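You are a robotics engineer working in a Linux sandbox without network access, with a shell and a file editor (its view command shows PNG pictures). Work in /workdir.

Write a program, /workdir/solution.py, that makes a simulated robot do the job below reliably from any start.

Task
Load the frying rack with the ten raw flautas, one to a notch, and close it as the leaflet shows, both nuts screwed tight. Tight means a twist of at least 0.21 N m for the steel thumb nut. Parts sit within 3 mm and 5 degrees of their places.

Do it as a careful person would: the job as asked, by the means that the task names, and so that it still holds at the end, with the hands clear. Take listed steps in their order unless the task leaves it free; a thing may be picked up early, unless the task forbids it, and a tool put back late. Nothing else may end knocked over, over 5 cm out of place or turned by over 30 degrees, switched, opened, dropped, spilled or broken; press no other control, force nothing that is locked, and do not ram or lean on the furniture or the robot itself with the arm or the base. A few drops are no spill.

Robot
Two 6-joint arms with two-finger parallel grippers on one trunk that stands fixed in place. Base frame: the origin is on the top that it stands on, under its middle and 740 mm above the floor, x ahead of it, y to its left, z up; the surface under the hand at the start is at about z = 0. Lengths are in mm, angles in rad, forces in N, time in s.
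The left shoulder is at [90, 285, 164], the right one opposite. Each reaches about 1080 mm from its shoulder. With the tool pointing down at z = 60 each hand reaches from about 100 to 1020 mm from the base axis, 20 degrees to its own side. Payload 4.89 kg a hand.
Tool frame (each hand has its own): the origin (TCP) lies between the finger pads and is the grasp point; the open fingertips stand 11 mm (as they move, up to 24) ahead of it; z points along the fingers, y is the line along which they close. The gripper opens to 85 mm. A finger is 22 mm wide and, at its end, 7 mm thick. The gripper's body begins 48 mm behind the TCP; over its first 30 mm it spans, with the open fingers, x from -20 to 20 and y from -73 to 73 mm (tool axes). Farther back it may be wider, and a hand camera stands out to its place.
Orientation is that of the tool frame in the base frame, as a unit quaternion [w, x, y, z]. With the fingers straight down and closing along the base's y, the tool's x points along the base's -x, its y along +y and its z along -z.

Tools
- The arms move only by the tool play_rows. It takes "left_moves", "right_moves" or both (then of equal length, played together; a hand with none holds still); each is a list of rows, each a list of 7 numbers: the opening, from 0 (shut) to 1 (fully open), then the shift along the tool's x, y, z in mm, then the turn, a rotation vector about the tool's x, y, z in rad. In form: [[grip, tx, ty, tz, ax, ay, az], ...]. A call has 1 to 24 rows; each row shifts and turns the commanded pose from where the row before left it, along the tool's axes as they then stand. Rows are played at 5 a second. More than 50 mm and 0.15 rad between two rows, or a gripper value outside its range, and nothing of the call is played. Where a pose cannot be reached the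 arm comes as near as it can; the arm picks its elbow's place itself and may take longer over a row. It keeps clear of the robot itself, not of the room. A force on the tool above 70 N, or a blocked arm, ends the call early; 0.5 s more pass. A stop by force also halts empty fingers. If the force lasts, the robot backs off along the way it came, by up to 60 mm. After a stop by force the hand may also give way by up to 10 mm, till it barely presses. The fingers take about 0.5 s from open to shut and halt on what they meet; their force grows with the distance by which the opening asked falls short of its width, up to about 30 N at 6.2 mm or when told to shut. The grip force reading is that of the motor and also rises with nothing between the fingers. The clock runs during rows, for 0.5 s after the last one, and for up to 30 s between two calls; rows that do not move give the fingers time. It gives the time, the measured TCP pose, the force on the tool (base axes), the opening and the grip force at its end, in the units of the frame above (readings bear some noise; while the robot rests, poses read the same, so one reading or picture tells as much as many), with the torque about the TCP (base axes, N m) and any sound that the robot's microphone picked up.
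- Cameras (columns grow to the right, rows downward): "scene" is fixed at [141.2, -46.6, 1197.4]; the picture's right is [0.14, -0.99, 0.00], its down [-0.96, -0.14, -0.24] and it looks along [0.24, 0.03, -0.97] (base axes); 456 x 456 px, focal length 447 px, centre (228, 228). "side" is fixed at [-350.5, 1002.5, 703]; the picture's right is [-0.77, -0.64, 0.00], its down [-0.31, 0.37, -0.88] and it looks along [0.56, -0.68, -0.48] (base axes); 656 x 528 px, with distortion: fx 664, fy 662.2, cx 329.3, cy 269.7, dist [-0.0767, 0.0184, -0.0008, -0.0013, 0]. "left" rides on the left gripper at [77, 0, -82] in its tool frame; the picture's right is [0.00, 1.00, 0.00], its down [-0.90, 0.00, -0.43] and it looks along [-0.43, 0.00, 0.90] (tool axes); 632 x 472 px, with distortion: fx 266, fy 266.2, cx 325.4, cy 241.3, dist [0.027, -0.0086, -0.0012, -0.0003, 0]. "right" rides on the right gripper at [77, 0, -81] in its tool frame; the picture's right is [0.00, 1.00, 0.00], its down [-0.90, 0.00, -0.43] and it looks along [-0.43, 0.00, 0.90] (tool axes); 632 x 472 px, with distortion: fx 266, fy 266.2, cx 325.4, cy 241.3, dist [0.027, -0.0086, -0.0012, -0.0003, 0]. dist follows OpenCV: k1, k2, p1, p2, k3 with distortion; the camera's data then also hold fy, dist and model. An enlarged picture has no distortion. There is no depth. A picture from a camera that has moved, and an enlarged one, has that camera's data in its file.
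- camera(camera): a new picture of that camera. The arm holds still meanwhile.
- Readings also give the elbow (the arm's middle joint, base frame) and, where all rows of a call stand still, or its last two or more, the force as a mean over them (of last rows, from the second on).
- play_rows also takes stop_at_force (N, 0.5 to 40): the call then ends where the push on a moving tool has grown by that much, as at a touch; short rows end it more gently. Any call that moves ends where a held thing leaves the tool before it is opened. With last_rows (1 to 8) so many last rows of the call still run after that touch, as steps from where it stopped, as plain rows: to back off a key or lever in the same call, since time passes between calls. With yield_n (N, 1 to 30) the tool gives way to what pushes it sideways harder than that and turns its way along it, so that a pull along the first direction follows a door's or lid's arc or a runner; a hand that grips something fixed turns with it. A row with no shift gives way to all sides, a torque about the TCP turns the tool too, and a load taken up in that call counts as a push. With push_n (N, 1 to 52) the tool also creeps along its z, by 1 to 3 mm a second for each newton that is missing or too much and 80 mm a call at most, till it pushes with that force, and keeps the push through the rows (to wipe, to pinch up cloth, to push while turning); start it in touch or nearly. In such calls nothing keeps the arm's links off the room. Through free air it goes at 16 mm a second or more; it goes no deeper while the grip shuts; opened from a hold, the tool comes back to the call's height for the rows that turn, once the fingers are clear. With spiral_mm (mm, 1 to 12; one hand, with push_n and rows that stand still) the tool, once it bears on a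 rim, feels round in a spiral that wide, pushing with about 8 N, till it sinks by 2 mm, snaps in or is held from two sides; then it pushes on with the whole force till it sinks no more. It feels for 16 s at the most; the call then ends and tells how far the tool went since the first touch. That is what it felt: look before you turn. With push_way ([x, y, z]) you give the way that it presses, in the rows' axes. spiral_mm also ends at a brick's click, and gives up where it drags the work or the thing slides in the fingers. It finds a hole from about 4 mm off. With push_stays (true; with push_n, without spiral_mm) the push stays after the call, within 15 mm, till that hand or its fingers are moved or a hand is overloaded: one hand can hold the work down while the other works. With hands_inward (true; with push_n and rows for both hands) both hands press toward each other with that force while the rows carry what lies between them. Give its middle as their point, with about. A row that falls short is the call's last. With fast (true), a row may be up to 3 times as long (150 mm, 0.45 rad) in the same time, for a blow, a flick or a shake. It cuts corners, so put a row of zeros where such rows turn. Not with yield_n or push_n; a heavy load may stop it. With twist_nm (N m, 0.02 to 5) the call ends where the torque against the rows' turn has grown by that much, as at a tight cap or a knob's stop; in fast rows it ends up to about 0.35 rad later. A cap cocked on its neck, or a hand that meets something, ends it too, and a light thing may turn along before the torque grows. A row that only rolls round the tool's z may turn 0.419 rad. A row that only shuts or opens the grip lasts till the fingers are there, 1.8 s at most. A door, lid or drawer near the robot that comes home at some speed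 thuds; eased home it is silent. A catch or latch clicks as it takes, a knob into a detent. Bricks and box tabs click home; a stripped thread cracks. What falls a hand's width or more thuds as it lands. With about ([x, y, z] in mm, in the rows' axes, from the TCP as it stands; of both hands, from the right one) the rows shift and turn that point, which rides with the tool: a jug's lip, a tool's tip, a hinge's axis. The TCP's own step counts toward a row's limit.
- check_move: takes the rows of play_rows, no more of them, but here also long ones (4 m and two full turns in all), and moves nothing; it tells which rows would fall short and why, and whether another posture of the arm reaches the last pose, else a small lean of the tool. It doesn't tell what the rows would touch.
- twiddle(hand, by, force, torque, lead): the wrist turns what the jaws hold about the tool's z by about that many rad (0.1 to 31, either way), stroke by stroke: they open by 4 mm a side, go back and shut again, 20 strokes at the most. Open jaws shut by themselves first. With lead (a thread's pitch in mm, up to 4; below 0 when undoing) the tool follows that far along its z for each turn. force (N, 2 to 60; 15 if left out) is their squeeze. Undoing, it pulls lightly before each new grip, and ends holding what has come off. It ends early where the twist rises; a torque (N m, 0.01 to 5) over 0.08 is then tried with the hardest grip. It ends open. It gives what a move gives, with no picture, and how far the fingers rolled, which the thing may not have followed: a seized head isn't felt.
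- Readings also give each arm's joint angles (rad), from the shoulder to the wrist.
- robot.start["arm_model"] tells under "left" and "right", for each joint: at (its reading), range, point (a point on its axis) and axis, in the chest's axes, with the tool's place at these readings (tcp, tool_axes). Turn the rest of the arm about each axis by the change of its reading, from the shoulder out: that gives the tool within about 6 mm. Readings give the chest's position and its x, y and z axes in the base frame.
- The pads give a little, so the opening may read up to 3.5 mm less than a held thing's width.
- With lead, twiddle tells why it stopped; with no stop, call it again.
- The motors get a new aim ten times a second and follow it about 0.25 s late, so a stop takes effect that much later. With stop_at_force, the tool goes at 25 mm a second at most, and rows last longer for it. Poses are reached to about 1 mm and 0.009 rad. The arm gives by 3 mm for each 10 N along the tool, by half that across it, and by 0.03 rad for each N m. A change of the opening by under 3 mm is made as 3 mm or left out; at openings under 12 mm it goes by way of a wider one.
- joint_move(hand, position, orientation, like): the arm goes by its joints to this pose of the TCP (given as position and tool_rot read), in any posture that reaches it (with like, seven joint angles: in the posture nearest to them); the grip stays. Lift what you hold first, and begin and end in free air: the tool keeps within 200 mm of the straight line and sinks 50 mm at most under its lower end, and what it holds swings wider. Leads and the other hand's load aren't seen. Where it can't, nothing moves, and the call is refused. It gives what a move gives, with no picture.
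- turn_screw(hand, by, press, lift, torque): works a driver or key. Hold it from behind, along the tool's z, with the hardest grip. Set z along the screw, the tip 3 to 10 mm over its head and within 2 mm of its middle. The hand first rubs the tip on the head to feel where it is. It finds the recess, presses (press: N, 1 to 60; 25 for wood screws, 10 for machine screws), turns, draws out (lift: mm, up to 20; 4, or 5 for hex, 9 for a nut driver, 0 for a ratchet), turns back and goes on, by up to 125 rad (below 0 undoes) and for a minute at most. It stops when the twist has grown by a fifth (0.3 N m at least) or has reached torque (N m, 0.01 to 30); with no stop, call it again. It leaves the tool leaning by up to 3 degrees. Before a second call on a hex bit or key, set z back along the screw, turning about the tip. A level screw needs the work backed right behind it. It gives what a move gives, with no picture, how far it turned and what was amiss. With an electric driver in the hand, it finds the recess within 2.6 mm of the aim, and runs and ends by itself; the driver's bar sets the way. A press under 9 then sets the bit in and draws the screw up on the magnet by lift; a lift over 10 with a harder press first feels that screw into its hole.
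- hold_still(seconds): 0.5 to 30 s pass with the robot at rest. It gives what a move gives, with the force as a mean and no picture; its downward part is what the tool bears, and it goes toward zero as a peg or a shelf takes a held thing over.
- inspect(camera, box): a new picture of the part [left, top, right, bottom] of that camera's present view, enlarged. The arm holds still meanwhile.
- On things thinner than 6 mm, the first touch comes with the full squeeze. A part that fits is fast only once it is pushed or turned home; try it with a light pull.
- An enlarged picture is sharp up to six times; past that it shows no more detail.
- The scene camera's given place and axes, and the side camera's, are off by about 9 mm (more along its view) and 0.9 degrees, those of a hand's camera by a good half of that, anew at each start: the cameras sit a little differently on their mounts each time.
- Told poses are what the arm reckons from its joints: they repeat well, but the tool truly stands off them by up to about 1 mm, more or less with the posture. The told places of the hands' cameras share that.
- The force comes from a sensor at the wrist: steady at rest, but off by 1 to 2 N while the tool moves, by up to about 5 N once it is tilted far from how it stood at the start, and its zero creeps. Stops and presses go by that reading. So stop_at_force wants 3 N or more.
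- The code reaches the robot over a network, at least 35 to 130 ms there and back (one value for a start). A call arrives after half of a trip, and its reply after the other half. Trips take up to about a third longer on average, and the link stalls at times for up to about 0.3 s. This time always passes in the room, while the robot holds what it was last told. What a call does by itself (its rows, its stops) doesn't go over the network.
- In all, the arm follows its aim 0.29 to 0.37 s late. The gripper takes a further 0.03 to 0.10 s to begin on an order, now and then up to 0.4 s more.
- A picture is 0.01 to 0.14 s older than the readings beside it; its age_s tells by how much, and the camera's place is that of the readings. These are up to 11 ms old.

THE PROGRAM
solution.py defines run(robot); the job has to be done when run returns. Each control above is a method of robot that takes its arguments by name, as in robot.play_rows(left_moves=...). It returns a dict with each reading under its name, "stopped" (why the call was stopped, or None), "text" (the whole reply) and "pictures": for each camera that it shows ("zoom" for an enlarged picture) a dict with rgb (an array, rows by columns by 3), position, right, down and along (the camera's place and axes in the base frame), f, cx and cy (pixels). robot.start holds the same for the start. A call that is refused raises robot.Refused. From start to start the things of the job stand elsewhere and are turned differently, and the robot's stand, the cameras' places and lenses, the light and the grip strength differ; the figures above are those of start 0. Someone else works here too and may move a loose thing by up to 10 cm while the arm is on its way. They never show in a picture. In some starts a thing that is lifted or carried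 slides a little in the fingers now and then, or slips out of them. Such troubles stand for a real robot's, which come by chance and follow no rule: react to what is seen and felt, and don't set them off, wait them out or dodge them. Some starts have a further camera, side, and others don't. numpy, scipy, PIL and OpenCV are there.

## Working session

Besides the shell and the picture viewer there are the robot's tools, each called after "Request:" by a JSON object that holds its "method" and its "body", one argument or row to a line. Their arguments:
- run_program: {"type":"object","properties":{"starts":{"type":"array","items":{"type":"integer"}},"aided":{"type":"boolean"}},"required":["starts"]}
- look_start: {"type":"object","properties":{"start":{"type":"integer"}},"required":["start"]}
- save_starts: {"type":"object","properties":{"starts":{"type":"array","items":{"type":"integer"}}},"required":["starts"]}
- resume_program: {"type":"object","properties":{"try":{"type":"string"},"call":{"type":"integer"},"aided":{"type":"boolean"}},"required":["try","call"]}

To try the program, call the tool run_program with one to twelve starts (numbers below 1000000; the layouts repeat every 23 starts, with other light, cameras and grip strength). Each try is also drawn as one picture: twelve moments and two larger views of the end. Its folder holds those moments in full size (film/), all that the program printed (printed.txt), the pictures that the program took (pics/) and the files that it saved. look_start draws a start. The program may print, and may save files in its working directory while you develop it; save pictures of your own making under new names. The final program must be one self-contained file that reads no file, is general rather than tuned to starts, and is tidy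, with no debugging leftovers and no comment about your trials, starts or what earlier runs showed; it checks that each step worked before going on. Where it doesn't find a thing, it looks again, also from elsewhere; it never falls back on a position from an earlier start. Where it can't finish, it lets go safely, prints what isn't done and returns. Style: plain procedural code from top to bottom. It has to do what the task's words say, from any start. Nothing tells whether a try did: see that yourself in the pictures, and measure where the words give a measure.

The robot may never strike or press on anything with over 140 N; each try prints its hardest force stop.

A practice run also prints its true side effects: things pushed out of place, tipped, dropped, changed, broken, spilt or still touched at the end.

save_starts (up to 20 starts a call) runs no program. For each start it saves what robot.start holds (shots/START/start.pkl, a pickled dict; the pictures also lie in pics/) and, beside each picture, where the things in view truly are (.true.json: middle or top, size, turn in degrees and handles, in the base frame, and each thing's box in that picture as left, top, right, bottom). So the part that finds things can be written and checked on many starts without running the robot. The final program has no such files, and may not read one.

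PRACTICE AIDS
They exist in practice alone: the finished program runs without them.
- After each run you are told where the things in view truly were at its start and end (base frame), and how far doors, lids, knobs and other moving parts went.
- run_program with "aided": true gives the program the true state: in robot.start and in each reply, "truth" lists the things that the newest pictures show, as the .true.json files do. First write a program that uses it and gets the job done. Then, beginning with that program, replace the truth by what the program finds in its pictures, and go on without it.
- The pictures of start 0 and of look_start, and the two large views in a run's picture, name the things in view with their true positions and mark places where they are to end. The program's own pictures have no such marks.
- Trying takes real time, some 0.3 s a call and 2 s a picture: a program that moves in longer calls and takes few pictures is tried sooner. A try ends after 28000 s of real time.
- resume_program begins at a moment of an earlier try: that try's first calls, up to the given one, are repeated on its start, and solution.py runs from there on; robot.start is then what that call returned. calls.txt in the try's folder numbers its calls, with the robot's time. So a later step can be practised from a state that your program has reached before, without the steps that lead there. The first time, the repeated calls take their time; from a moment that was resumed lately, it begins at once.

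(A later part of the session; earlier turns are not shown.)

```bash
cd /workdir; ls; wc -l src/*; cat src/a_geo.py src/b_shapes.py
```

```text
bird.py
build.py
cal1.py
dev.py
ed.py
hooks.py
lg.sh
meas.py
mont.py
ortho.py
pics
res.py
runs
shots
show.py
solution.py
src
start0
surv.py
truth.py
v
xlib.py
   90 src/a_geo.py
  147 src/b_shapes.py
  240 src/c_arms.py
  257 src/d_vision.py
  227 src/e_find.py
  321 src/f_job.py
 1282 total
"""Loads the frying rack with ten flautas and closes it in the leaflet's order.

Lengths are in mm and angles in rad. A frame is a 4 x 4 matrix, in the base frame unless its name says otherwise.
"""
import functools
import itertools

import cv2
import numpy as np
from scipy import ndimage
from scipy.optimize import least_squares
from scipy.spatial import cKDTree
from scipy.spatial.transform import Rotation

S = {}  # all that is known about the robot and the things on the table


class GiveUp(Exception):
    """The job can't go on; the message tells why."""


class Setback(Exception):
    """A step went wrong in a way that a new attempt may mend."""


# ---------------------------------------------------------------- frames

def shift(x=0.0, y=0.0, z=0.0):
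    T = np.eye(4)
    T[:3, 3] = x, y, z
    return T


def turn(x=0.0, y=0.0, z=0.0):
    T = np.eye(4)
    T[:3, :3] = Rotation.from_rotvec([x, y, z]).as_matrix()
    return T


def inverse(T):
    return np.linalg.inv(T)


def apply(T, points):
    return np.asarray(points, float) @ T[:3, :3].T + T[:3, 3]


def rotvec(T):
    return Rotation.from_matrix(T[:3, :3]).as_rotvec()


def heading(T):
    return np.arctan2(T[1, 0], T[0, 0])


def wrap(angle, period=2 * np.pi):
    return (angle + period / 2) % period - period / 2


def norm(v):
    return np.linalg.norm(v, axis=-1)


def unit(v):
    return v / np.maximum(norm(v), 1e-9)[..., None]


def place_of(part):
    return part["frame"][:3, 3]


def flat(x, y, z, yaw=0.0):
    return shift(x, y, z) @ turn(z=yaw)


DOWN = turn(y=np.pi)


def pointing(position, yaw, pitch=0.0):
    """A tool frame with the fingers down. At yaw 0 the camera is on the robot's side; pitch raises the camera."""
    return flat(*position, yaw) @ DOWN @ turn(y=pitch)


def lean_and_yaw(T):
    """Splits a tool's orientation into a yaw and the lean (a rotation vector) that follows it."""
    axis = np.cross([0, 0, -1.0], T[:3, 2])
    lean = unit(axis) * np.arctan2(norm(axis), -T[2, 2])
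    return lean, heading(turn(*-lean) @ T @ DOWN)


# ---------------------------------------------------------------- shapes
# A shape is a list of solids. A part is a dict with its kind (the name of its shape) and its frame.

def box(x0, x1, y0, y1, z0, z1, seen=True):
    """A block; seen tells whether its edges are looked for in pictures."""
    low, high = np.array([x0, y0, z0], float), np.array([x1, y1, z1], float)
    return dict(frame=shift(*(low + high) / 2), half=abs(high - low) / 2, round=False, seen=seen, holes=[])


def rod(frame, radius, z0, z1, bore=0.0, seen=True):
    """A round bar along the z of a frame, with the radius of its bore."""
    return dict(frame=frame @ shift(z=(z0 + z1) / 2), half=np.array([radius, radius, abs(z1 - z0) / 2]),
                round=True, seen=seen, holes=[(0, 0, bore)] if bore else [])


def drilled(solid, holes):
    x0, y0 = solid["frame"][:2, 3]
    return dict(solid, holes=[(x - x0, y - y0, radius) for x, y, radius in holes])


def teeth(z0, z1, seen):
    """The teeth between the notches: blocks with narrower tops, of which only the upper faces are looked for."""
    spans = [(x - 7.5, x + 7.5, 3) for x in (-60.75, -20.25, 20.25, 60.75)] + [(-106, -93.75, 2), (93.75, 106, 2)]
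    blocks = [box(x0, x1, y - 3, y + 3, z0, z1 - 4.5, seen=False) for x0, x1, _ in spans for y in (-RAIL, RAIL)]
    return blocks + [dict(box(x0 + cut, x1 - cut, y - 3, y + 3, z1 - 4.5, z1, seen and cut == 3), sides=False)
                     for x0, x1, cut in spans for y in (-RAIL, RAIL)]


def plate_frame():
    ends = [drilled(box(s * 108, s * 136, -45, 45, 0, 8), [(s * POST, 0, 5)]) for s in (-1, 1)]
    return ends + [box(-110, 110, y - w, y + w, 0, 8) for y, w in ((-RAIL, 3), (0, 7), (RAIL, 3))]


POST, POST_TOP, RAIL = 122.0, 117.0, 42.0
NOTCHES = (-81.0, -40.5, 0.0, 40.5, 81.0)
DOTS = np.array([(11.5 * i, 14.0 * j, 8.0) for i in range(-8, 9) for j in range(-2, 3)])
ALONG_X, ALONG_Y = turn(y=np.pi / 2), turn(x=np.pi / 2)
SHAPES = {
    "base": [drilled(box(-138, 138, -60, 60, 0, 8), [(x, y, 2.25) for x, y, _ in DOTS])]
    + [box(-101, 101, y - 3, y + 3, 8, 13, seen=False) for y in (-RAIL, RAIL)] + teeth(13, 27, False)
    + [rod(shift(x), 11, 8, 13.5) for x in (-POST, POST)]
    + [dict(rod(shift(x), 3.9, 13.5, POST_TOP - 2), ends=False) for x in (-POST, POST)]
    + [dict(rod(shift(x), 3.05, POST_TOP - 0.5, POST_TOP), sides=False) for x in (-POST, POST)],
    "tier": plate_frame() + teeth(8, 21, True),
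    "grid": plate_frame() + [rod(shift(20.7 * i, 0, 4) @ ALONG_Y, 1.5, -40, 40) for i in range(-4, 5)],
    "handle": [drilled(box(-136, 136, -12.5, 12.5, 0, 5), [(-POST, 0, 5), (POST, 0, 5)]),
               rod(shift(z=77) @ ALONG_X, 9.75, -40.5, 40.5), rod(shift(z=77) @ ALONG_X, 3, -55, 55, seen=False)]
    + [rod(shift(x), 3, 5, 77, seen=False) for x in (-55, 55)],
    "tray": [box(-143.5, 143.5, -148.5, 148.5, 0, 8)]
    + [dict(box(-105, 105, y - 4, y + 4, 8, 20), sides=False) for y in (-84.5, 84.5)],
    "spacer": [rod(np.eye(4), 11, -15, 15, bore=4.5)],
    "nut": [rod(np.eye(4), 13.75, -6, 6, bore=4.3), rod(np.eye(4), 9, -14, -6, bore=4.3)],
    "flauta": [rod(ALONG_X, 12, -66, 66)],
}


def solids_of(parts):
    return [dict(solid, frame=part["frame"] @ solid["frame"])
            for part in parts for solid in part.get("shape", SHAPES[part["kind"]])]


def solids_but(*left_out):
    return solids_of(part for part in S["parts"] if not any(part is other for other in left_out))


def within(solid, points):
    """Points in the solid's own frame."""
    return (points - solid["frame"][:3, 3]) @ solid["frame"][:3, :3]


def distance(solid, points):
    """How far the points lie outside a solid; below 0 inside it."""
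    p = abs(within(solid, points))
    if solid["round"]:
        d = np.stack([np.hypot(p[..., 0], p[..., 1]), p[..., 2]], -1) - solid["half"][1:]
    else:
        d = p - solid["half"]
    return norm(np.maximum(d, 0)) + np.minimum(d.max(-1), 0)


def hidden(points, eye, solids, margin=-0.3):
    """Which points can't be seen from the eye; the solids count as grown by the margin."""
    out = np.zeros(len(points), bool)
    for solid in solids:
        start, half = within(solid, eye), solid["half"] + margin
        way = within(solid, points) - start + 1e-9
        a, b = (-half - start) / way, (half - start) / way
        enter, leave = np.minimum(a, b).max(1), np.maximum(a, b).min(1)
        if solid["round"]:
            square = (way[:, :2] ** 2).sum(1)
            nearest = -way[:, :2] @ start[:2] / square
            depth = np.sqrt(np.maximum(nearest ** 2 + (half[0] ** 2 - start[:2] @ start[:2]) / square, 0))
            enter, leave = np.maximum(enter, nearest - depth), np.minimum(leave, nearest + depth)
        out |= (enter < leave) & (enter < 1) & (leave > 0)
    return out


def line(a, b, step):
    n = max(int(norm(b - a) / step), 3)
    return a + (np.arange(n)[:, None] + 0.5) / n * (b - a), np.tile(unit(b - a), (n, 1))


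def circle(centre, radius, step):
    n = max(int(2 * np.pi * radius / step), 6)
    angle = np.arange(n) * 2 * np.pi / n
    cos, sin, zero = np.cos(angle), np.sin(angle), np.zeros(n)
    return centre + radius * np.stack([cos, sin, zero], 1), np.stack([-sin, cos, zero], 1)


def solid_edges(solid, eye, step):
    """The edges of one solid that face the eye, as pairs of points and their directions, in the solid's frame."""
    eye, half, edges = within(solid, eye), solid["half"], []
    for side in (-1, 1):
        face_shows = side * eye[2] > half[2]
        if face_shows:
            edges += [circle([x, y, side * half[2]], r, step / 2) for x, y, r in solid["holes"]]
        if solid["round"]:
            points, ways = circle([0, 0, side * half[2]], half[0], step * 0.7)
            shows = face_shows | (points[:, :2] @ eye[:2] > half[0] ** 2) & solid.get("sides", True)
            if solid.get("ends", True):
                edges.append((points[shows], ways[shows]))
            if solid.get("sides", True) and norm(eye[:2]) > half[0] + 0.12 * abs(eye[2]):
                angle = np.arctan2(eye[1], eye[0]) + side * np.arccos(half[0] / norm(eye[:2]))
                middle = half[0] * np.array([np.cos(angle), np.sin(angle), 0])
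                edges.append(line(middle - [0, 0, half[2]], middle + [0, 0, half[2]], step))
    if not solid["round"]:
        for axis, signs in itertools.product(range(3), itertools.product((-1, 1), repeat=2)):
            corner = np.insert(signs, axis, 0)
            if (corner * eye > half).any() and half[axis] > 5 if solid.get("sides", True) else corner[2] > 0:
                reach = np.eye(3)[axis] * half
                edges.append(line(corner * half - reach, corner * half + reach, step))
    return edges


def outline(part, eye, step, others=()):
    """Points on the edges of a part that show from the eye, and the edges' directions there."""
    solids, points, ways = solids_of([part]), [], []
    for solid in solids:
        if solid["seen"]:
            p, w = map(np.concatenate, zip(*solid_edges(solid, eye, step), np.zeros((2, 0, 3))))
            p = apply(solid["frame"], p)
            free = np.all([distance(other, p) > 0.3 for other in solids if other is not solid] + [p[:, 2] > -99], 0)
            points.append(p[free])
            ways.append(w[free] @ solid["frame"][:3, :3].T)
    points, ways = np.concatenate(points), np.concatenate(ways)
    shows = ~hidden(points, eye, solids + list(others))
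    return points[shows], ways[shows]
```

```bash
cd /workdir; cat src/c_arms.py src/d_vision.py
```

```text
# ---------------------------------------------------------------- the arms
SIDE = {"right": 1.0, "left": -1.0}
FULL_OPENING = 85.0
WRIST_TO_TCP, WRIST_OUT, WRIST_SIDE = 242.0, 100.0, 133.5
CAMERA = shift(77, 0, -82) @ turn(y=-0.444) @ turn(z=np.pi / 2)  # as told, in the tool's frame
TABLE = box(-500, 1500, -1500, 1500, -100, 0)
BACK_WALL = dict(box(0, 400, -1500, 1500, -300, 900), frame=shift(515) @ turn(y=0.47) @ shift(200, 0, 300))
CAMERA_POLE = box(-200, 55, -110, 110, 0, 1200)


def call(name, **arguments):
    reply = getattr(S["robot"], name)(**arguments)
    if "left_position" in reply:
        S["reading"] = reply
    if S["held"]:
        S["held"]["frame"] = tool() @ S["held"]["in hand"]
    return reply


def reading(name):
    """A reading of the hand that is at work."""
    return np.array(S["reading"][S["hand"] + "_" + name], float)


def tool():
    return shift(*reading("position")) @ turn(*Rotation.from_quat(np.roll(reading("tool_rot"), -1)).as_rotvec())


def shoulder():
    return S["shoulders"][S["hand"]]


def posture(T):
    """The arm's swing and the wrist's roll at a tool frame, and the wrist's joints; None where it can't get there."""
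    mirror = np.array([1, SIDE[S["hand"]], 1])
    along, across = T[:3, 2] * mirror, T[:3, 1] * mirror * mirror[1]
    wrist = (T[:3, 3] - shoulder()) * mirror - WRIST_TO_TCP * along
    if norm(wrist[:2]) < WRIST_SIDE + 25:
        return None
    swing = np.arctan2(wrist[1], wrist[0]) - np.arcsin(WRIST_SIDE / norm(wrist[:2]))
    side = np.array([-np.sin(swing), np.cos(swing), 0])
    axis = unit(np.cross(along, side))
    zero = unit(side - along * (side @ along))
    roll = np.arctan2(np.cross(zero, across) @ along, zero @ across)
    joints = np.array([wrist, wrist - WRIST_OUT * axis, wrist - WRIST_OUT * axis - WRIST_SIDE * side])
    if abs(roll) > 2.95 or not 145 < norm(joints[2]) < 800:
        return None
    return swing, roll, shoulder() + joints * mirror


def fingertip(width):
    return np.interp(width, [20, 26, 38, 60, 85], [24, 23.4, 22, 18.5, 11])


def fingers(width):
    """The gripper as far as its camera sees it, in the tool's frame."""
    tip, y = fingertip(width), width / 2
    steps = [(11, y, y + 7, tip - 7, tip), (11, y, y + 13.5, tip - 28, tip - 7), (11, y, y + 19, tip - 37, tip - 28),
             (20, 7, y + 30, tip - 48, tip - 37), (20, 7, y / 2 + 46, -40, tip - 48), (20, 7, y / 4 + 62, -75, -40)]
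    return [box(-x, x, s * y0, s * y1, z0, z1) for x, y0, y1, z0, z1 in steps for s in (-1, 1)]


def skin(solids, step):
    """Points all over the surface of solids."""
    points = []
    for solid in solids:
        half = solid["half"]
        p = np.stack(np.meshgrid(*[np.linspace(-h, h, int(2 * h / step) + 2) for h in half]), -1).reshape(-1, 3)
        p = p[(abs(p) > half - 0.01).any(1)]
        if solid["round"]:
            p[:, :2] = unit(p[:, :2]) * abs(p[:, :2]).max(1)[:, None]
        points.append(apply(solid["frame"], p))
    return np.concatenate(points)


@functools.lru_cache(None)
def hand_skin(width):
    palm = [box(-30, 30, -40, 40, -95, -48)]
    body = [rod(np.eye(4), 42, -200, -95), box(62, 102, -22, 22, -112, -77), box(30, 80, -16, 16, -126, -100)]
    return np.concatenate([skin(fingers(width)[:6], 4), skin(fingers(width)[6:] + palm, 6), skin(body, 11)])


@functools.lru_cache(None)
def kind_skin(kind):
    return skin(SHAPES[kind], 5 if kind in ("spacer", "nut", "flauta") else 9)


def part_skin(part):
    return apply(part["frame"], kind_skin(part["kind"]))


def gap(points, solids, most=30.0):
    """The least distance between points and solids, up to most."""
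    tree = cKDTree(points) if len(solids) > 12 else None
    for solid in solids:
        near = points
        if tree and norm(solid["half"]) < 200:
            near = points[tree.query_ball_point(solid["frame"][:3, 3], max(norm(solid["half"]) + most, 0))]
        if len(near):
            most = min(most, distance(solid, near).min())
    return most


def obstacles(*left_out):
    feet = [rod(shift(x, y), 68, 0, 230) for x, y, _ in S["shoulders"].values()]
    return [TABLE, BACK_WALL, CAMERA_POLE] + feet + solids_but(S["held"], *left_out)


def clearance(T, width, solids, loaded=False):
    """How far the hand, its wrist and maybe its load keep from solids at a tool frame; below 0 if they hit or the
    arm can't get there."""
    arm, points = posture(T), hand_skin(round(width))
    if arm is None:
        return -99.0
    if loaded and S["held"]:
        points = np.concatenate([points, apply(S["held"]["in hand"], kind_skin(S["held"]["kind"]))])
    return min(gap(apply(T, points), solids), gap(arm[2], solids, 92.0) - 62)


def path(start, end, step):
    """Tool frames along a straight way that bends round the arm's own foot and keeps the wrist from winding up."""
    (lean0, yaw0), (lean1, yaw1) = lean_and_yaw(start), lean_and_yaw(end)
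    arms = posture(start), posture(end)
    about = SIDE[S["hand"]] * (arms[1][0] - arms[0][0] - arms[1][1] + arms[0][1]) if all(arms) else 0.0
    yaw1 = yaw0 + about + wrap(yaw1 - yaw0 - about)
    a, b = start[:3, 3] - shoulder(), end[:3, 3] - shoulder()

    def point(share):
        p = a + share * (b - a)
        return shoulder() + p * np.append([max(1.0, min(norm(a[:2]), norm(b[:2])) / norm(p[:2]))] * 2, 1)

    length = 20 * norm(np.diff([point(share) for share in np.linspace(0, 1, 21)], axis=0)).max()
    n = int(np.ceil(max(length, 320 * np.hypot(yaw1 - yaw0, norm(lean1 - lean0)) * (1 + norm(lean0) / 3)) / step - 0.01))
    return [shift(*point(share)) @ turn(*lean0 + share * (lean1 - lean0)) @ turn(z=yaw0 + share * (yaw1 - yaw0)) @ DOWN
            for share in np.arange(1, n + 1) / max(n, 1)]


def route(stations, step):
    stations = [aim()] + list(stations)
    return [frame for a, b in zip(stations, stations[1:]) for frame in path(a, b, step)]


def aim():
    """The tool frame that the arm was last told to take; the one that it reads strays a little from it."""
    told = S["aim"].get(S["hand"], tool())
    error = inverse(told) @ tool()
    if norm(error[:3, 3]) > 1.8 or norm(rotvec(error)) > 0.016:
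        return tool()
    return told @ shift(*0.3 * error[:3, 3]) @ turn(*0.3 * rotvec(error))


def rows_for(frames):
    steps = [inverse(a) @ b for a, b in zip([aim()] + frames, frames)]
    grip = S["opening"][S["hand"]] / FULL_OPENING
    return [[grip, *map(float, step[:3, 3]), *map(float, rotvec(step))] for step in steps]


def play(frames, **options):
    """Moves the hand through frames, one to a row. Gives whether a force stopped it."""
    frames = frames + (frames[-1:] or [aim()])
    rows, stopped = rows_for(frames), None
    while rows and not stopped:
        stopped = call("play_rows", **{S["hand"] + "_moves": rows[:24]}, **options)["stopped"]
        rows = rows[24:]
    S["aim"][S["hand"]] = tool() if stopped else frames[-1]
    if S["held"] and not holds(S["held"]):
        raise Setback("the %s left the fingers" % S["held"]["kind"])
    return bool(stopped)


def move(*stations):
    """Moves the hand through free air, straight from station to station."""
    for _ in range(2):
        if play(route(stations, 30.0 if S["held"] else 44.0)):
            raise Setback("the hand was stopped on its way")
        if norm(tool()[:3, 3] - stations[-1][:3, 3]) < 3:
            return
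        stations = stations[-1:]
    raise Setback("the hand didn't get where it was sent")


def raised(T, z):
    return shift(z=max(z - T[2, 3], 0)) @ T


def travel(goal):
    """Moves the hand to a tool frame by the lowest way that is clear."""
    start, solids, ways = tool(), obstacles(), []
    for z in np.arange(min(start[2, 3], goal[2, 3], 400), 450, 25):
        over, least = [raised(start, z), raised(goal, z)], 30.0
        for T in over + path(*over, 35.0):
            least = min(least, clearance(T, S["opening"][S["hand"]], solids, loaded=True))
            if least < 0:
                break
        ways.append((least + z / 1000, over))
        if least > 20:
            break
    move(*max(ways, key=lambda way: way[0])[1], goal)


def reachable(*stations):
    """Whether the arm gets through these tool frames without coming too near the robot itself."""
    frames = route([raised(tool(), 230), raised(stations[0], 230), *stations], 120.0)
    frames = frames[::-(len(frames) // 25 + 1)][::-1]
    return not frames or not any("fall short" in key for key in call("check_move", **{S["hand"] + "_moves": rows_for(frames)}))


def settle(goal):
    """Brings the hand onto a tool frame close by, as finely as the arm can."""
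    for _ in range(3):
        if play(route([goal], 15.0)):
            raise Setback("the hand met something")
        error = inverse(tool()) @ goal
        if norm(error[:3, 3]) < 0.65 and norm(rotvec(error)) < 0.006:
            return


def feel(goal, force, step=5.0):
    """Moves the hand to a tool frame close by, in short steps. Gives whether it met something with that force."""
    return play(route([goal], step), stop_at_force=force)


def set_opening(width):
    S["opening"][S["hand"]] = float(width)
    call("play_rows", **{S["hand"] + "_moves": [[width / FULL_OPENING, 0, 0, 0, 0, 0, 0]] * 2})


def park(wide=False):
    """Takes the hand aside; wide swings the whole arm out of the other one's way."""
    side = SIDE[S["hand"]]
    goal = pointing([190, -820 * side, 350], -1.3 * side) if wide else pointing([430, -480 * side, 330], 0)
    if norm(tool()[:3, 3] - goal[:3, 3]) > 10:
        travel(goal)


def use(hand, wide=False):
    """Puts a hand to work, with the other one out of its way."""
    S["hand"] = "left" if hand == "right" else "right"
    park(wide)
    S["hand"] = hand
# ---------------------------------------------------------------- pictures
# A picture is a dict with rgb, the camera's frame, f, its centre, and the edges found in it.
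BINS = 12


def camera_frame(T):
    return T @ CAMERA @ S["mount"][S["hand"]]


def shoot(centre, width):
    """An enlarged picture from the hand's camera, about so wide, round a point."""
    x, y, z = apply(inverse(camera_frame(tool())), centre)
    lens = S["lens"][S["hand"]]
    size, z = np.array(lens["rgb"].shape[1::-1]), max(z, 40.0)
    half = size * np.clip(width * lens["f"] / z / size[0], 1 / 6, 1) / 2
    middle = np.clip(np.array([x, y]) * lens["f"] / z + [lens["cx"], lens["cy"]], half, size - half)
    corners = [int(round(v)) for v in (*middle - half, *middle + half)]
    zoom = call("inspect", camera=S["hand"], box=corners)["pictures"]["zoom"]
    axes = Rotation.from_matrix(np.column_stack([zoom["right"], zoom["down"], zoom["along"]]))
    T = shift(*reading("position")) @ turn(*axes.as_rotvec()) @ turn(*-rotvec(CAMERA))
    hands = [dict(solid, frame=T @ solid["frame"], half=solid["half"] + 1) for solid in fingers(reading("width"))]
    return dict(rgb=zoom["rgb"], tool=T, frame=camera_frame(T), f=zoom["f"], hands=hands,
                centre=np.array([zoom["cx"], zoom["cy"]]) - 0.5)


def project(picture, points):
    p = apply(inverse(picture["frame"]), points)
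    return picture["centre"] + picture["f"] * p[..., :2] / np.maximum(p[..., 2:], 1.0)


def on_level(picture, pixels, z):
    """Where the rays through pixels meet the level z."""
    eye = picture["frame"][:3, 3]
    rays = np.insert((pixels - picture["centre"]) / picture["f"], 2, 1.0, axis=-1) @ picture["frame"][:3, :3].T
    return eye + rays * (z - eye[2]) / np.minimum(rays[..., 2:], -1e-3)


def in_view(picture, pixels, border=3):
    return ((pixels > border) & (pixels < np.array(picture["rgb"].shape[1::-1]) - 1 - border)).all(-1)


def sample(image, pixels):
    pixels = np.float32(pixels).reshape(1, -1, 2)
    rows = [cv2.remap(image, pixels[:, i:i + 30000], None, cv2.INTER_LINEAR, borderMode=cv2.BORDER_REPLICATE)[0]
            for i in range(0, pixels.shape[1], 30000)]
    return np.concatenate(rows)


def yellowness(rgb):
    return np.minimum(rgb[..., 0], rgb[..., 1]) - rgb[..., 2]


def find_edges(image, light, blur, contrast):
    """Points on the edges in an image, finer than a pixel, and the directions in which the edges run."""
    image, light = cv2.GaussianBlur(image, (0, 0), blur), cv2.GaussianBlur(light, (0, 0), 1.2 + blur)
    gx, gy = cv2.Sobel(image, -1, 1, 0) / 8, cv2.Sobel(image, -1, 0, 1) / 8
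    xx, yy, xy = (gx * gx).mean(2), (gy * gy).mean(2), (gx * gy).mean(2)
    strength = np.sqrt((xx + yy + np.hypot(xx - yy, 2 * xy)) / 2)
    noise = np.percentile(strength[(light > 5) & (light < 245)], 35)
    v, u = np.nonzero(strength > np.maximum(2.3 * noise, contrast * light / 2.5 / np.hypot(blur, 1)))
    angle = np.arctan2(2 * xy[v, u], (xx - yy)[v, u]) / 2
    pixels, across = np.stack([u, v], 1), np.stack([np.cos(angle), np.sin(angle)], 1)
    before, here, after = sample(strength, pixels - across), strength[v, u], sample(strength, pixels + across)
    beside = np.minimum(*(sample(strength, pixels + side * 3.5 * blur * across) for side in (-1, 1)))
    peak = (here > before) & (here >= after) & (here - beside > 1.6 * noise) & (here > 1.6 * beside)
    offset = (after - before)[peak] / (4 * here - 2 * before - 2 * after)[peak]
    return pixels[peak] + offset[:, None] * across[peak], across[peak] @ [[0, 1], [-1, 0]]


def bin_of(ways):
    return np.int32(np.round(np.arctan2(ways[..., 1], ways[..., 0]) / np.pi * BINS)) % BINS


def edge_gaps(pixels, ways, size):
    """For each direction an image of how far the nearest edge that runs that way is."""
    pixels = np.int32(np.round(pixels))
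    inside = ((pixels >= 0) & (pixels < size)).all(1)
    (u, v), angle = pixels[inside].T, np.arctan2(ways[inside, 1], ways[inside, 0]) / np.pi * BINS
    blank = np.ones((BINS, size[1], size[0]), np.uint8)
    for near in (-0.6, 0, 0.6):
        blank[np.int32(np.round(angle + near)) % BINS, v, u] = 0
    return np.stack([np.minimum(cv2.distanceTransform(b, cv2.DIST_L2, 3), 999) for b in blank])


def keyed(pixels, ways):
    """Edge points with their directions as further coordinates, so that nearness takes both."""
    return np.column_stack([pixels, 3 * (ways[:, 0] ** 2 - ways[:, 1] ** 2), 6 * ways[:, 0] * ways[:, 1]])


def edges(picture, part):
    """The edges of a picture that suit a part; they are worked out once."""
    name = "dough edges" if part["kind"] == "flauta" else "edges"
    if name not in picture:
        rgb = np.float32(picture["rgb"])
        light = rgb.mean(2)
        if name == "edges":
            pixels, ways = find_edges(rgb, light, 0.8, 0.04)
        else:
            blur = np.clip(1.1 / pixel_size(picture, part["frame"][:3, 3]), 1.0, 4.0)
            pixels, ways = find_edges(np.dstack([yellowness(rgb), 0.35 * light]), light + 40, blur, 0.07)
        picture[name] = dict(pixels=pixels, ways=ways, tree=cKDTree(keyed(pixels, ways)),
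                             gaps=edge_gaps(pixels, ways, picture["rgb"].shape[1::-1]))
    return picture[name]


def pixel_size(picture, point):
    return max(apply(inverse(picture["frame"]), point)[2], 40.0) / picture["f"]


def seen_outline(picture, part, others):
    """The part's outline, as far as it should show in a picture."""
    step = STEP.get(part["kind"], 3.5)
    points, ways = outline(part, picture["frame"][:3, 3], step, list(others) + picture["hands"])
    shows = in_view(picture, project(picture, points))
    return points[shows], ways[shows]


def trace(picture, points, ways):
    pixels = project(picture, points)
    return pixels, unit(project(picture, points + 0.1 * ways) - pixels)


def match(picture, part, points, ways):
    """For points of an outline: the way across it in the picture, and how many pixels that way the nearest edge lies."""
    pixels, runs = trace(picture, points, ways)
    found, across = edges(picture, part), runs @ [[0, -1], [1, 0]]
    nearest = found["tree"].query(keyed(pixels, runs))[1]
    step = found["pixels"][nearest] - pixels
    miss = (step * across).sum(1)
    alike = abs((found["ways"][nearest] * runs).sum(1)) > 0.9
    return across, np.where(alike & (abs((step * runs).sum(1)) < 1.5 + abs(miss) / 2), miss, 999.0)


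def leeway(picture, part):
    """How many pixels an edge may lie off the part's outline."""
    return max(0.8, ROUGHNESS.get(part["kind"], 0.25) / pixel_size(picture, part["frame"][:3, 3]))


def likeness(picture, part, others=()):
    """The share of the part's outline that a picture shows; edges of all directions have to show."""
    points, ways = seen_outline(picture, part, others)
    if len(points) < 12:
        return 0.0
    across, miss = match(picture, part, points, ways)
    shown = np.exp(-(miss / leeway(picture, part) / 1.7) ** 2)
    length = norm(project(picture, points + ways) - project(picture, points))
    angles = np.arange(8) * np.pi / 8
    weights = length * (np.stack([np.cos(angles), np.sin(angles)], 1) @ across.T) ** 6
    worst = min((weights @ shown + 0.5 * length.mean()) / (weights.sum(1) + length.mean()))
    score = np.sqrt(worst * (length @ shown) / length.sum())
    return float(score * coloured(picture, part, others) if part["kind"] in ("flauta", "tray") else score)


def coloured(picture, part, others):
    """The share of a flauta's back that has the colour of dough in a picture, or of the tray's top that is red."""
    eye = picture["frame"][:3, 3]
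    if part["kind"] == "flauta":
        points = apply(part["frame"], [[x, 0, 0] for x in range(-60, 61, 4)])
        points = points + 12 * unit(eye - points)
    else:
        points = apply(part["frame"], [[x, y, 8] for x in range(-135, 136, 15) for y in range(-140, 141, 20)])
    points = points[~hidden(points, eye, list(others) + picture["hands"], 0.5) & in_view(picture, project(picture, points))]
    if not len(points):
        return 0.0
    colours = sample(np.float32(picture["rgb"]), project(picture, points))
    red, green, _ = colours.T
    return np.mean((yellowness(colours) > 0.1 * red) & (red > 0.97 * green) if part["kind"] == "flauta" else red > 1.45 * green)


def nudged(frame, about, change):
    """A frame shifted and turned by six numbers along and round the axes of another."""
    return about @ shift(*change[:3]) @ turn(*change[3:]) @ inverse(about) @ frame


def slopes(picture, points, about, slack):
    """How far the points move in the picture for each of the six nudges, by its slack."""
    pixels = project(picture, points)
    return np.stack([project(picture, apply(nudged(np.eye(4), about, 0.01 * change), points)) - pixels
                     for change in np.diag(slack)], -1) * 100


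def fit(part, pictures, slack, about=None, others=()):
    """Moves a part till its outline lies on the edges in the pictures. Slack is how far it may be off, along and
    round the axes of the frame about (the base's axes at the part if left out). Gives the part with its likeness."""
    about = shift(*part["frame"][:3, 3]) if about is None else about
    slack, change, random = np.array(slack, float), np.zeros(6), np.random.default_rng(0)
    views = [(p, *seen_outline(p, part, others)) for p in pictures]
    views = [view for view in views if len(view[1]) >= 12]
    if not views:
        return dict(part, likeness=0.0)
    linear = []
    for picture, points, ways in views:
        some = random.permutation(len(points))[:250]
        pixels, runs = trace(picture, points[some], ways[some])
        linear.append((picture, pixels, bin_of(runs), slopes(picture, points[some], about, slack)))
    guesses = np.zeros((1, 6))
    for spread in (1.0, 0.45, 0.2, 0.09):
        guesses = np.repeat(guesses, 600 // len(guesses), 0)
        guesses[1:] += random.normal(0, spread, (len(guesses) - 1, 6)) * (slack > 0)
        worth = -0.004 * (guesses ** 2).sum(1)
        for picture, pixels, bins, slope in linear:
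            gaps, size = edges(picture, part)["gaps"], np.array(picture["rgb"].shape[1::-1]) - 1
            u, v = np.int32(np.clip(pixels[:, :, None] + slope @ guesses.T + 0.5, 0, size[:, None])).transpose(1, 0, 2)
            width = max(leeway(picture, part), 0.25 * spread * np.sqrt((slope ** 2).sum((1, 2)).mean()))
            worth += (1 / (1 + (gaps[bins[:, None], v, u] / width) ** 2)).mean(0) / len(linear)
        guesses = guesses[np.argsort(-worth)[:12]]
    change = guesses[0]
    for width in (3.0, 2.0, 1.5, 1.0, 1.0, 1.0, 1.0):
        moved = dict(part, frame=nudged(part["frame"], about, change * slack))
        normal, pull = np.eye(6), -change
        for picture, _, _ in views:
            points, ways = seen_outline(picture, moved, others)
            if len(points):
                across, miss = match(picture, part, points, ways)
                rows = np.einsum("ij,ijk->ik", across, slopes(picture, points, about, slack))
                allowed = leeway(picture, part)
                weight = np.exp(-(miss / allowed / width / 1.7) ** 2) / allowed ** 2 / 4
                normal, pull = normal + (rows.T * weight) @ rows, pull + (rows.T * weight) @ miss
        change = change + np.linalg.solve(normal, pull)
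    part = dict(part, frame=nudged(part["frame"], about, change * slack))
    return dict(part, likeness=min(likeness(picture, part, others) for picture, _, _ in views))


def sweep(picture, guesses, reach, count):
    """Slides parts that all stand at one spot over the level, by up to reach. Gives the places that suit the picture
    best, as parts with a rough likeness."""
    kind, middle = guesses[0]["kind"], guesses[0]["frame"][:3, 3]
    size = max(norm(s["frame"][:3, 3]) + norm(s["half"]) for s in SHAPES[kind])
    cell = 2.0 if size > 100 else 1.0
    n, pad, level = int(reach / cell), int((size + 30) / cell), middle[2] + LEVEL.get(kind, 0)
    corner = middle[:2] - (n + pad) * cell

    def flattened(pixels, runs):
        spots = on_level(picture, pixels, level)[:, :2]
        return (spots - corner) / cell, unit(on_level(picture, pixels + runs, level)[:, :2] - spots)

    found = edges(picture, guesses[0])
    gaps = edge_gaps(*flattened(found["pixels"], found["ways"]), (2 * (n + pad) + 1,) * 2)
    nearness = np.uint16(40 * np.exp(-(gaps / 1.8) ** 2))
    best, which = np.zeros((2 * n + 1,) * 2), np.zeros((2 * n + 1,) * 2, int)
    for k, guess in enumerate(guesses):
        cells, runs = flattened(*trace(picture, *outline(guess, picture["frame"][:3, 3], 2.5 * STEP.get(kind, 3.5))))
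        total = np.zeros(best.shape, np.uint16)
        for (u, v), b in zip(np.clip(np.int32(np.round(cells)) - n, 0, 2 * pad), bin_of(runs)):
            total += nearness[b, v:v + 2 * n + 1, u:u + 2 * n + 1]
        share = total / (40 * len(cells))
        which[share > best] = k
        best = np.maximum(best, share)
    v, u = np.nonzero(best == ndimage.maximum_filter(best, int(11 / cell)))
    return [dict(guesses[which[v[i], u[i]]], likeness=best[v[i], u[i]],
                 frame=shift((u[i] - n) * cell, (v[i] - n) * cell) @ guesses[which[v[i], u[i]]]["frame"])
            for i in np.argsort(-best[v, u])[:count]]


STEP = {"spacer": 1.5, "nut": 1.5, "flauta": 2.5}  # between the points of an outline
ROUGHNESS = {"flauta": 1.7, "nut": 0.3}  # how far true edges stray from the shape
LEVEL = {"base": 8, "tier": 8, "grid": 8, "handle": 5}  # the height of most edges in the part's frame
```

```bash
cd /workdir; cat src/e_find.py
```

```text
# ---------------------------------------------------------------- finding things
COUNT = {"base": 1, "tray": 1, "grid": 1, "tier": 1, "handle": 1, "spacer": 4, "nut": 2, "flauta": 10}
LEAST_LIKENESS = {"base": 0.5, "tray": 0.5, "grid": 0.55, "tier": 0.55, "handle": 0.5, "spacer": 0.6, "nut": 0.58,
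                  "flauta": 0.58}
LEVELS = {"grid": (20, 0, 9), "tier": (20, 0, 9), "handle": (8, 0), "flauta": (8, 0, 22)}  # that a part may rest on
SMALL, PLATES = ("spacer", "nut"), ("grid", "tier", "handle")
DRILL = [(340, 0, 0.25, 0), (270, 1.4, 0.25, 0.35), (330, 1.4, 0.55, -0.3), (270, 0, -0.1, 0), (330, -1.4, 0.55, 0.3),
         (270, -1.4, 0.1, -0.35), (260, 0, 0.5, 0), (300, 0.7, 0.3, 0), (300, -0.7, 0.3, 0)]


def parts_of(*kinds):
    return [part for part in S["parts"] if part["kind"] in kinds]


def loose(*kinds):
    return [part for part in parts_of(*kinds) if "seat" not in part and part is not S["held"]]


def missing(kind):
    return COUNT[kind] - len(parts_of(kind))


def forget(part):
    S["parts"] = [other for other in S["parts"] if other is not part]
    S["last seen"][part["kind"]] = place_of(part)[:2]


def move_rack(frame):
    S["rack"]["frame"] = flat(*frame[:3, 3], heading(frame))
    for part in S["parts"]:
        if "seat" in part:
            part["frame"] = S["rack"]["frame"] @ part["seat"]


def viewing(target, away, yaw, pitch, aside=0.0):
    """The tool frame at which the camera has a point so far away, above the fingers in its picture."""
    T = pointing([0, 0, 0], yaw, pitch)
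    camera = camera_frame(T)
    return shift(*target - away * camera[:3, :3] @ unit(np.array([aside, -0.2, 1.0])) - camera[:3, 3]) @ T


def go_if_clear(goal):
    if clearance(goal, S["opening"][S["hand"]], obstacles(), loaded=True) > 25 and reachable(goal):
        travel(goal)
        return True
    return False


def look_at(target, away, width, twist=0.0):
    """A picture of a point, from above or as nearly so as the arm allows; None if it allows none."""
    if not S["held"] and target[1] * SIDE[S["hand"]] > 170:
        use("left" if target[1] > 0 else "right")
    outward = np.arctan2(*(target - shoulder())[1::-1])
    for yaw, pitch in itertools.product((0, 0.7, -0.7), (0.25, 0.45, 0.65, 0.05)):
        if go_if_clear(viewing(target, away, outward + twist + yaw, pitch + 0.3 * abs(twist))):
            return shoot(target, width)
    return None


def rests(kind):
    """The ways in which a part may rest on the level z = 0, as groups of frames."""
    def turned(frame, n, span=np.pi):
        return [turn(z=angle) @ frame for angle in np.arange(n) * span / n]

    if kind == "spacer":
        return [[shift(z=15)], turned(shift(z=10.5) @ ALONG_X, 15)]
    if kind == "nut":
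        return [[shift(z=14)], turned(shift(z=13.5) @ ALONG_X, 24, 2 * np.pi), [shift(z=6) @ turn(x=np.pi)]]
    return [turned(shift(z=11.5), 60)] if kind == "flauta" else [turned(np.eye(4), 90)]


def fitted(part, pictures, slack, others):
    """A part fitted to pictures as one that rests on something."""
    tilt, yaw = (0, 0.1) if part["kind"] in SMALL else (0.02, 0.05) if part["kind"] == "flauta" else (0, 0.02)
    return fit(part, pictures, [slack, slack, slack, tilt, tilt, yaw], others=others)


def refit(part, pictures, slack):
    """Corrects the place of a part by new pictures. Gives whether they show it."""
    found = fitted(part, pictures, slack, solids_but(part))
    if found["likeness"] < LEAST_LIKENESS[part["kind"]] - 0.08:
        return False
    part.update(found)
    return True


def candidates(picture, kind, spot, level):
    """The parts of a kind that a picture seems to show on a level, the likeliest first."""
    reach, count, keep = (62, 2, 16) if kind in SMALL else (72, 10, 40) if kind == "flauta" else (200, 6, 6)
    tiles = [spot + [x, y, level] for x, y in itertools.product(2 * reach * np.arange(-2, 3), repeat=2)]
    tiles = [tile for tile in tiles if in_view(picture, project(picture, tile), -40)] if reach < 100 else [tiles[12]]
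    sought = dict(kind=kind, shape=rack_shape(False, True)) if kind == "base" else dict(kind=kind)
    rough = [part for tile in tiles for group in rests(kind)
             for part in sweep(picture, [dict(sought, frame=shift(*tile) @ T) for T in group], reach, count)]
    covers = ("base", "handle") if kind in PLATES else ("base",) + PLATES
    others = solids_of(part for part in S["parts"] if "seat" in part or part["kind"] in covers and part["kind"] != kind)
    found = []
    for part in sorted(rough, key=lambda part: -part["likeness"])[:keep]:
        if kind in SMALL and any(distance(SHAPES["tray"][0], apply(inverse(tray["frame"]), place_of(part) * [1, 1, 0])) < 3
                                 for tray in parts_of("tray")):
            ray = picture["frame"][:3, 3] - place_of(part)
            part["frame"] = shift(*ray * 8 / ray[2]) @ part["frame"]
        found.append(fitted(part, [picture], 1.5 if kind in SMALL else 4, [] if kind == "base" else others))
    found = [part for part in found if in_view(picture, project(picture, place_of(part)), 20)]
    return sorted((part for part in found if part["likeness"] > LEAST_LIKENESS[kind]), key=lambda part: -part["likeness"])


def overlap(part, other):
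    """Whether two parts would take the same room."""
    if part["kind"] in PLATES and other["kind"] in PLATES:
        return norm(place_of(part) - place_of(other)) < 40
    if "tray" in (part["kind"], other["kind"]):
        return part["kind"] == other["kind"]
    return gap(part_skin(part), solids_of([other])) < -3.5 or norm(place_of(part) - place_of(other)) < 12


def note(part):
    """Adds a part to the known ones, unless a likelier one takes its room or enough likelier ones are known."""
    rivals = [other for other in S["parts"] if overlap(part, other)]
    peers = loose(*SMALL) if part["kind"] in SMALL else loose(part["kind"])
    if all(any(other is peer for peer in peers) and other["likeness"] < part["likeness"] for other in rivals):
        for other in rivals:
            forget(other)
        S["parts"].append(part)
        if missing(part["kind"]) < 0:
            forget(min(loose(part["kind"]), key=lambda other: other["likeness"]))


def spots(hint, spacing):
    """Points all over the table, the nearest to a hint first."""
    grid = [hint + spacing * np.array([0.87 * i, j + i % 2 / 2]) for i in range(-4, 5) for j in range(-7, 8)]
    grid = np.unique(np.clip([p for p in grid if 0 < p[0] < 600 and abs(p[1]) < 680], [90, -580], [480, 580]), axis=0)
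    return [np.append(p, 0) for p in sorted(grid, key=lambda p: norm(p - hint))]


def search(kinds, enough):
    """Looks over the table for parts of these kinds, first where they were last seen, till enough() holds."""
    away, width, spacing = (400, 400, 230) if kinds[0] in SMALL else (450, 620, 260)
    hint = S["last seen"][next((kind for kind in kinds if missing(kind)), kinds[0])]
    for twist in (0.0, 0.8):
        for spot in spots(hint, spacing):
            if enough():
                return
            picture = look_at(spot, away, width, twist)
            for kind in kinds if picture else ():
                for part in loose(kind):
                    shows = in_view(picture, project(picture, part_skin(part))).all()
                    if shows and fitted(part, [picture], 3, solids_but(part))["likeness"] < 0.35:
                        forget(part)
                for level in LEVELS.get(kind, (0,)):
                    if missing(kind) or kind in SMALL:
                        for part in candidates(picture, kind, spot, level):
                            note(part)


def find_rack():
    """Looks for the rack, first where it was last seen."""
    known = S["rack"]["frame"]
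    for twist in (0.0, 0.8):
        for spot in spots(known[:2, 3], 260)[:7]:
            picture = look_at(spot, 460, 660, twist)
            found = picture and candidates(picture, "base", spot, 0)
            if found:
                yaw = heading(known) + wrap(heading(found[0]["frame"]) - heading(known), np.pi)
                move_rack(flat(*place_of(found[0])[:2], 0, yaw))
                return
    raise GiveUp("the rack isn't to be found")


def rack_shape(dots, plates):
    """The rack with all that is in it. Its dots, which a load shades, and the plates' edges are looked for as told."""
    load = [dict(solid, seen=solid["seen"] and plates and part["kind"] != "flauta") for part in S["parts"]
            if "seat" in part for solid in solids_of([dict(part, frame=part["seat"])])]
    return [solid if dots or not load else dict(solid, holes=[]) for solid in SHAPES["base"]] + load


def follow_rack(picture, slack, by_posts):
    """Corrects the place of the rack by a picture; by_posts leaves out the plates, which have play on them."""
    def fit_rack(rack, slack, plates):
        return fit(dict(rack, shape=rack_shape(True, plates)), [picture], [slack, slack, 0.25, 0, 0, slack / 150], others=others)

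    others = solids_of(part for part in S["parts"] if "seat" not in part and part is not S["rack"])
    found = fit_rack(dict(S["rack"], frame=flat(*place_of(S["rack"])[:2], S["floor"][S["hand"]], heading(S["rack"]["frame"]))), slack, True)
    S["dev"] = likeness(picture, dict(found, shape=rack_shape(False, True)), others)
    if S["dev"] < 0.4:
        S["rack lost"] = True
        raise Setback("the rack isn't where it was")
    move_rack((fit_rack(found, 0.5, False) if by_posts else found)["frame"])


def calibrate():
    """Finds how the working hand's camera truly sits, from pictures of the rack from many sides."""
    anchors, sightings = DOTS[[0, 4, 40, 44, 80, 84]], []
    scale = np.array([8, 8, 8, 0.012, 0.012, 0.012])

    def misses(x):
        mount, points = shift(*x[:3]) @ turn(*x[3:6]), apply(flat(*x[6:]), anchors)
        return np.concatenate([0.3 * x[:6] / scale] + [
            (project(dict(picture, frame=picture["tool"] @ CAMERA @ mount), points) - pixels).ravel()
            * pixel_size(picture, points[0]) for picture, pixels in sightings])

    for away, yaw, pitch, aside in DRILL * 3:
        middle = place_of(S["rack"]) + [0, 0, 8]
        outward = np.arctan2(*(middle - shoulder())[1::-1])
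        if not go_if_clear(viewing(middle, away, outward / 2 + yaw * SIDE[S["hand"]], pitch, aside * SIDE[S["hand"]])):
            continue
        picture = shoot(middle, 400)
        guesses = [dict(S["rack"], frame=S["rack"]["frame"] @ turn(z=angle)) for angle in (-0.025, 0, 0.025)]
        slack = [3, 3, 5, 0.015, 0.015, 0.02]
        found = max((fit(part, [picture], slack) for part in sweep(picture, guesses, 35, 6)), key=lambda part: part["likeness"])
        found = fit(found, [picture], slack)
        if found["likeness"] < 0.6:
            find_rack()
            continue
        sightings.append((picture, project(picture, apply(found["frame"], anchors))))
        while True:
            best = least_squares(misses, [0] * 6 + [*place_of(found), heading(found["frame"])],
                                 x_scale=[*scale, 8, 8, 8, 0.012])
            if best.fun.std() < 0.45 or len(sightings) == 1:
                break
            sightings.pop(0)
        S["mount"][S["hand"]] = shift(*best.x[:3]) @ turn(*best.x[3:6])
        move_rack(flat(*best.x[6:]))
        S["floor"][S["hand"]] = best.x[8]
        if len(sightings) >= 6:
            return
    raise GiveUp("the %s camera couldn't be calibrated" % S["hand"])
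```

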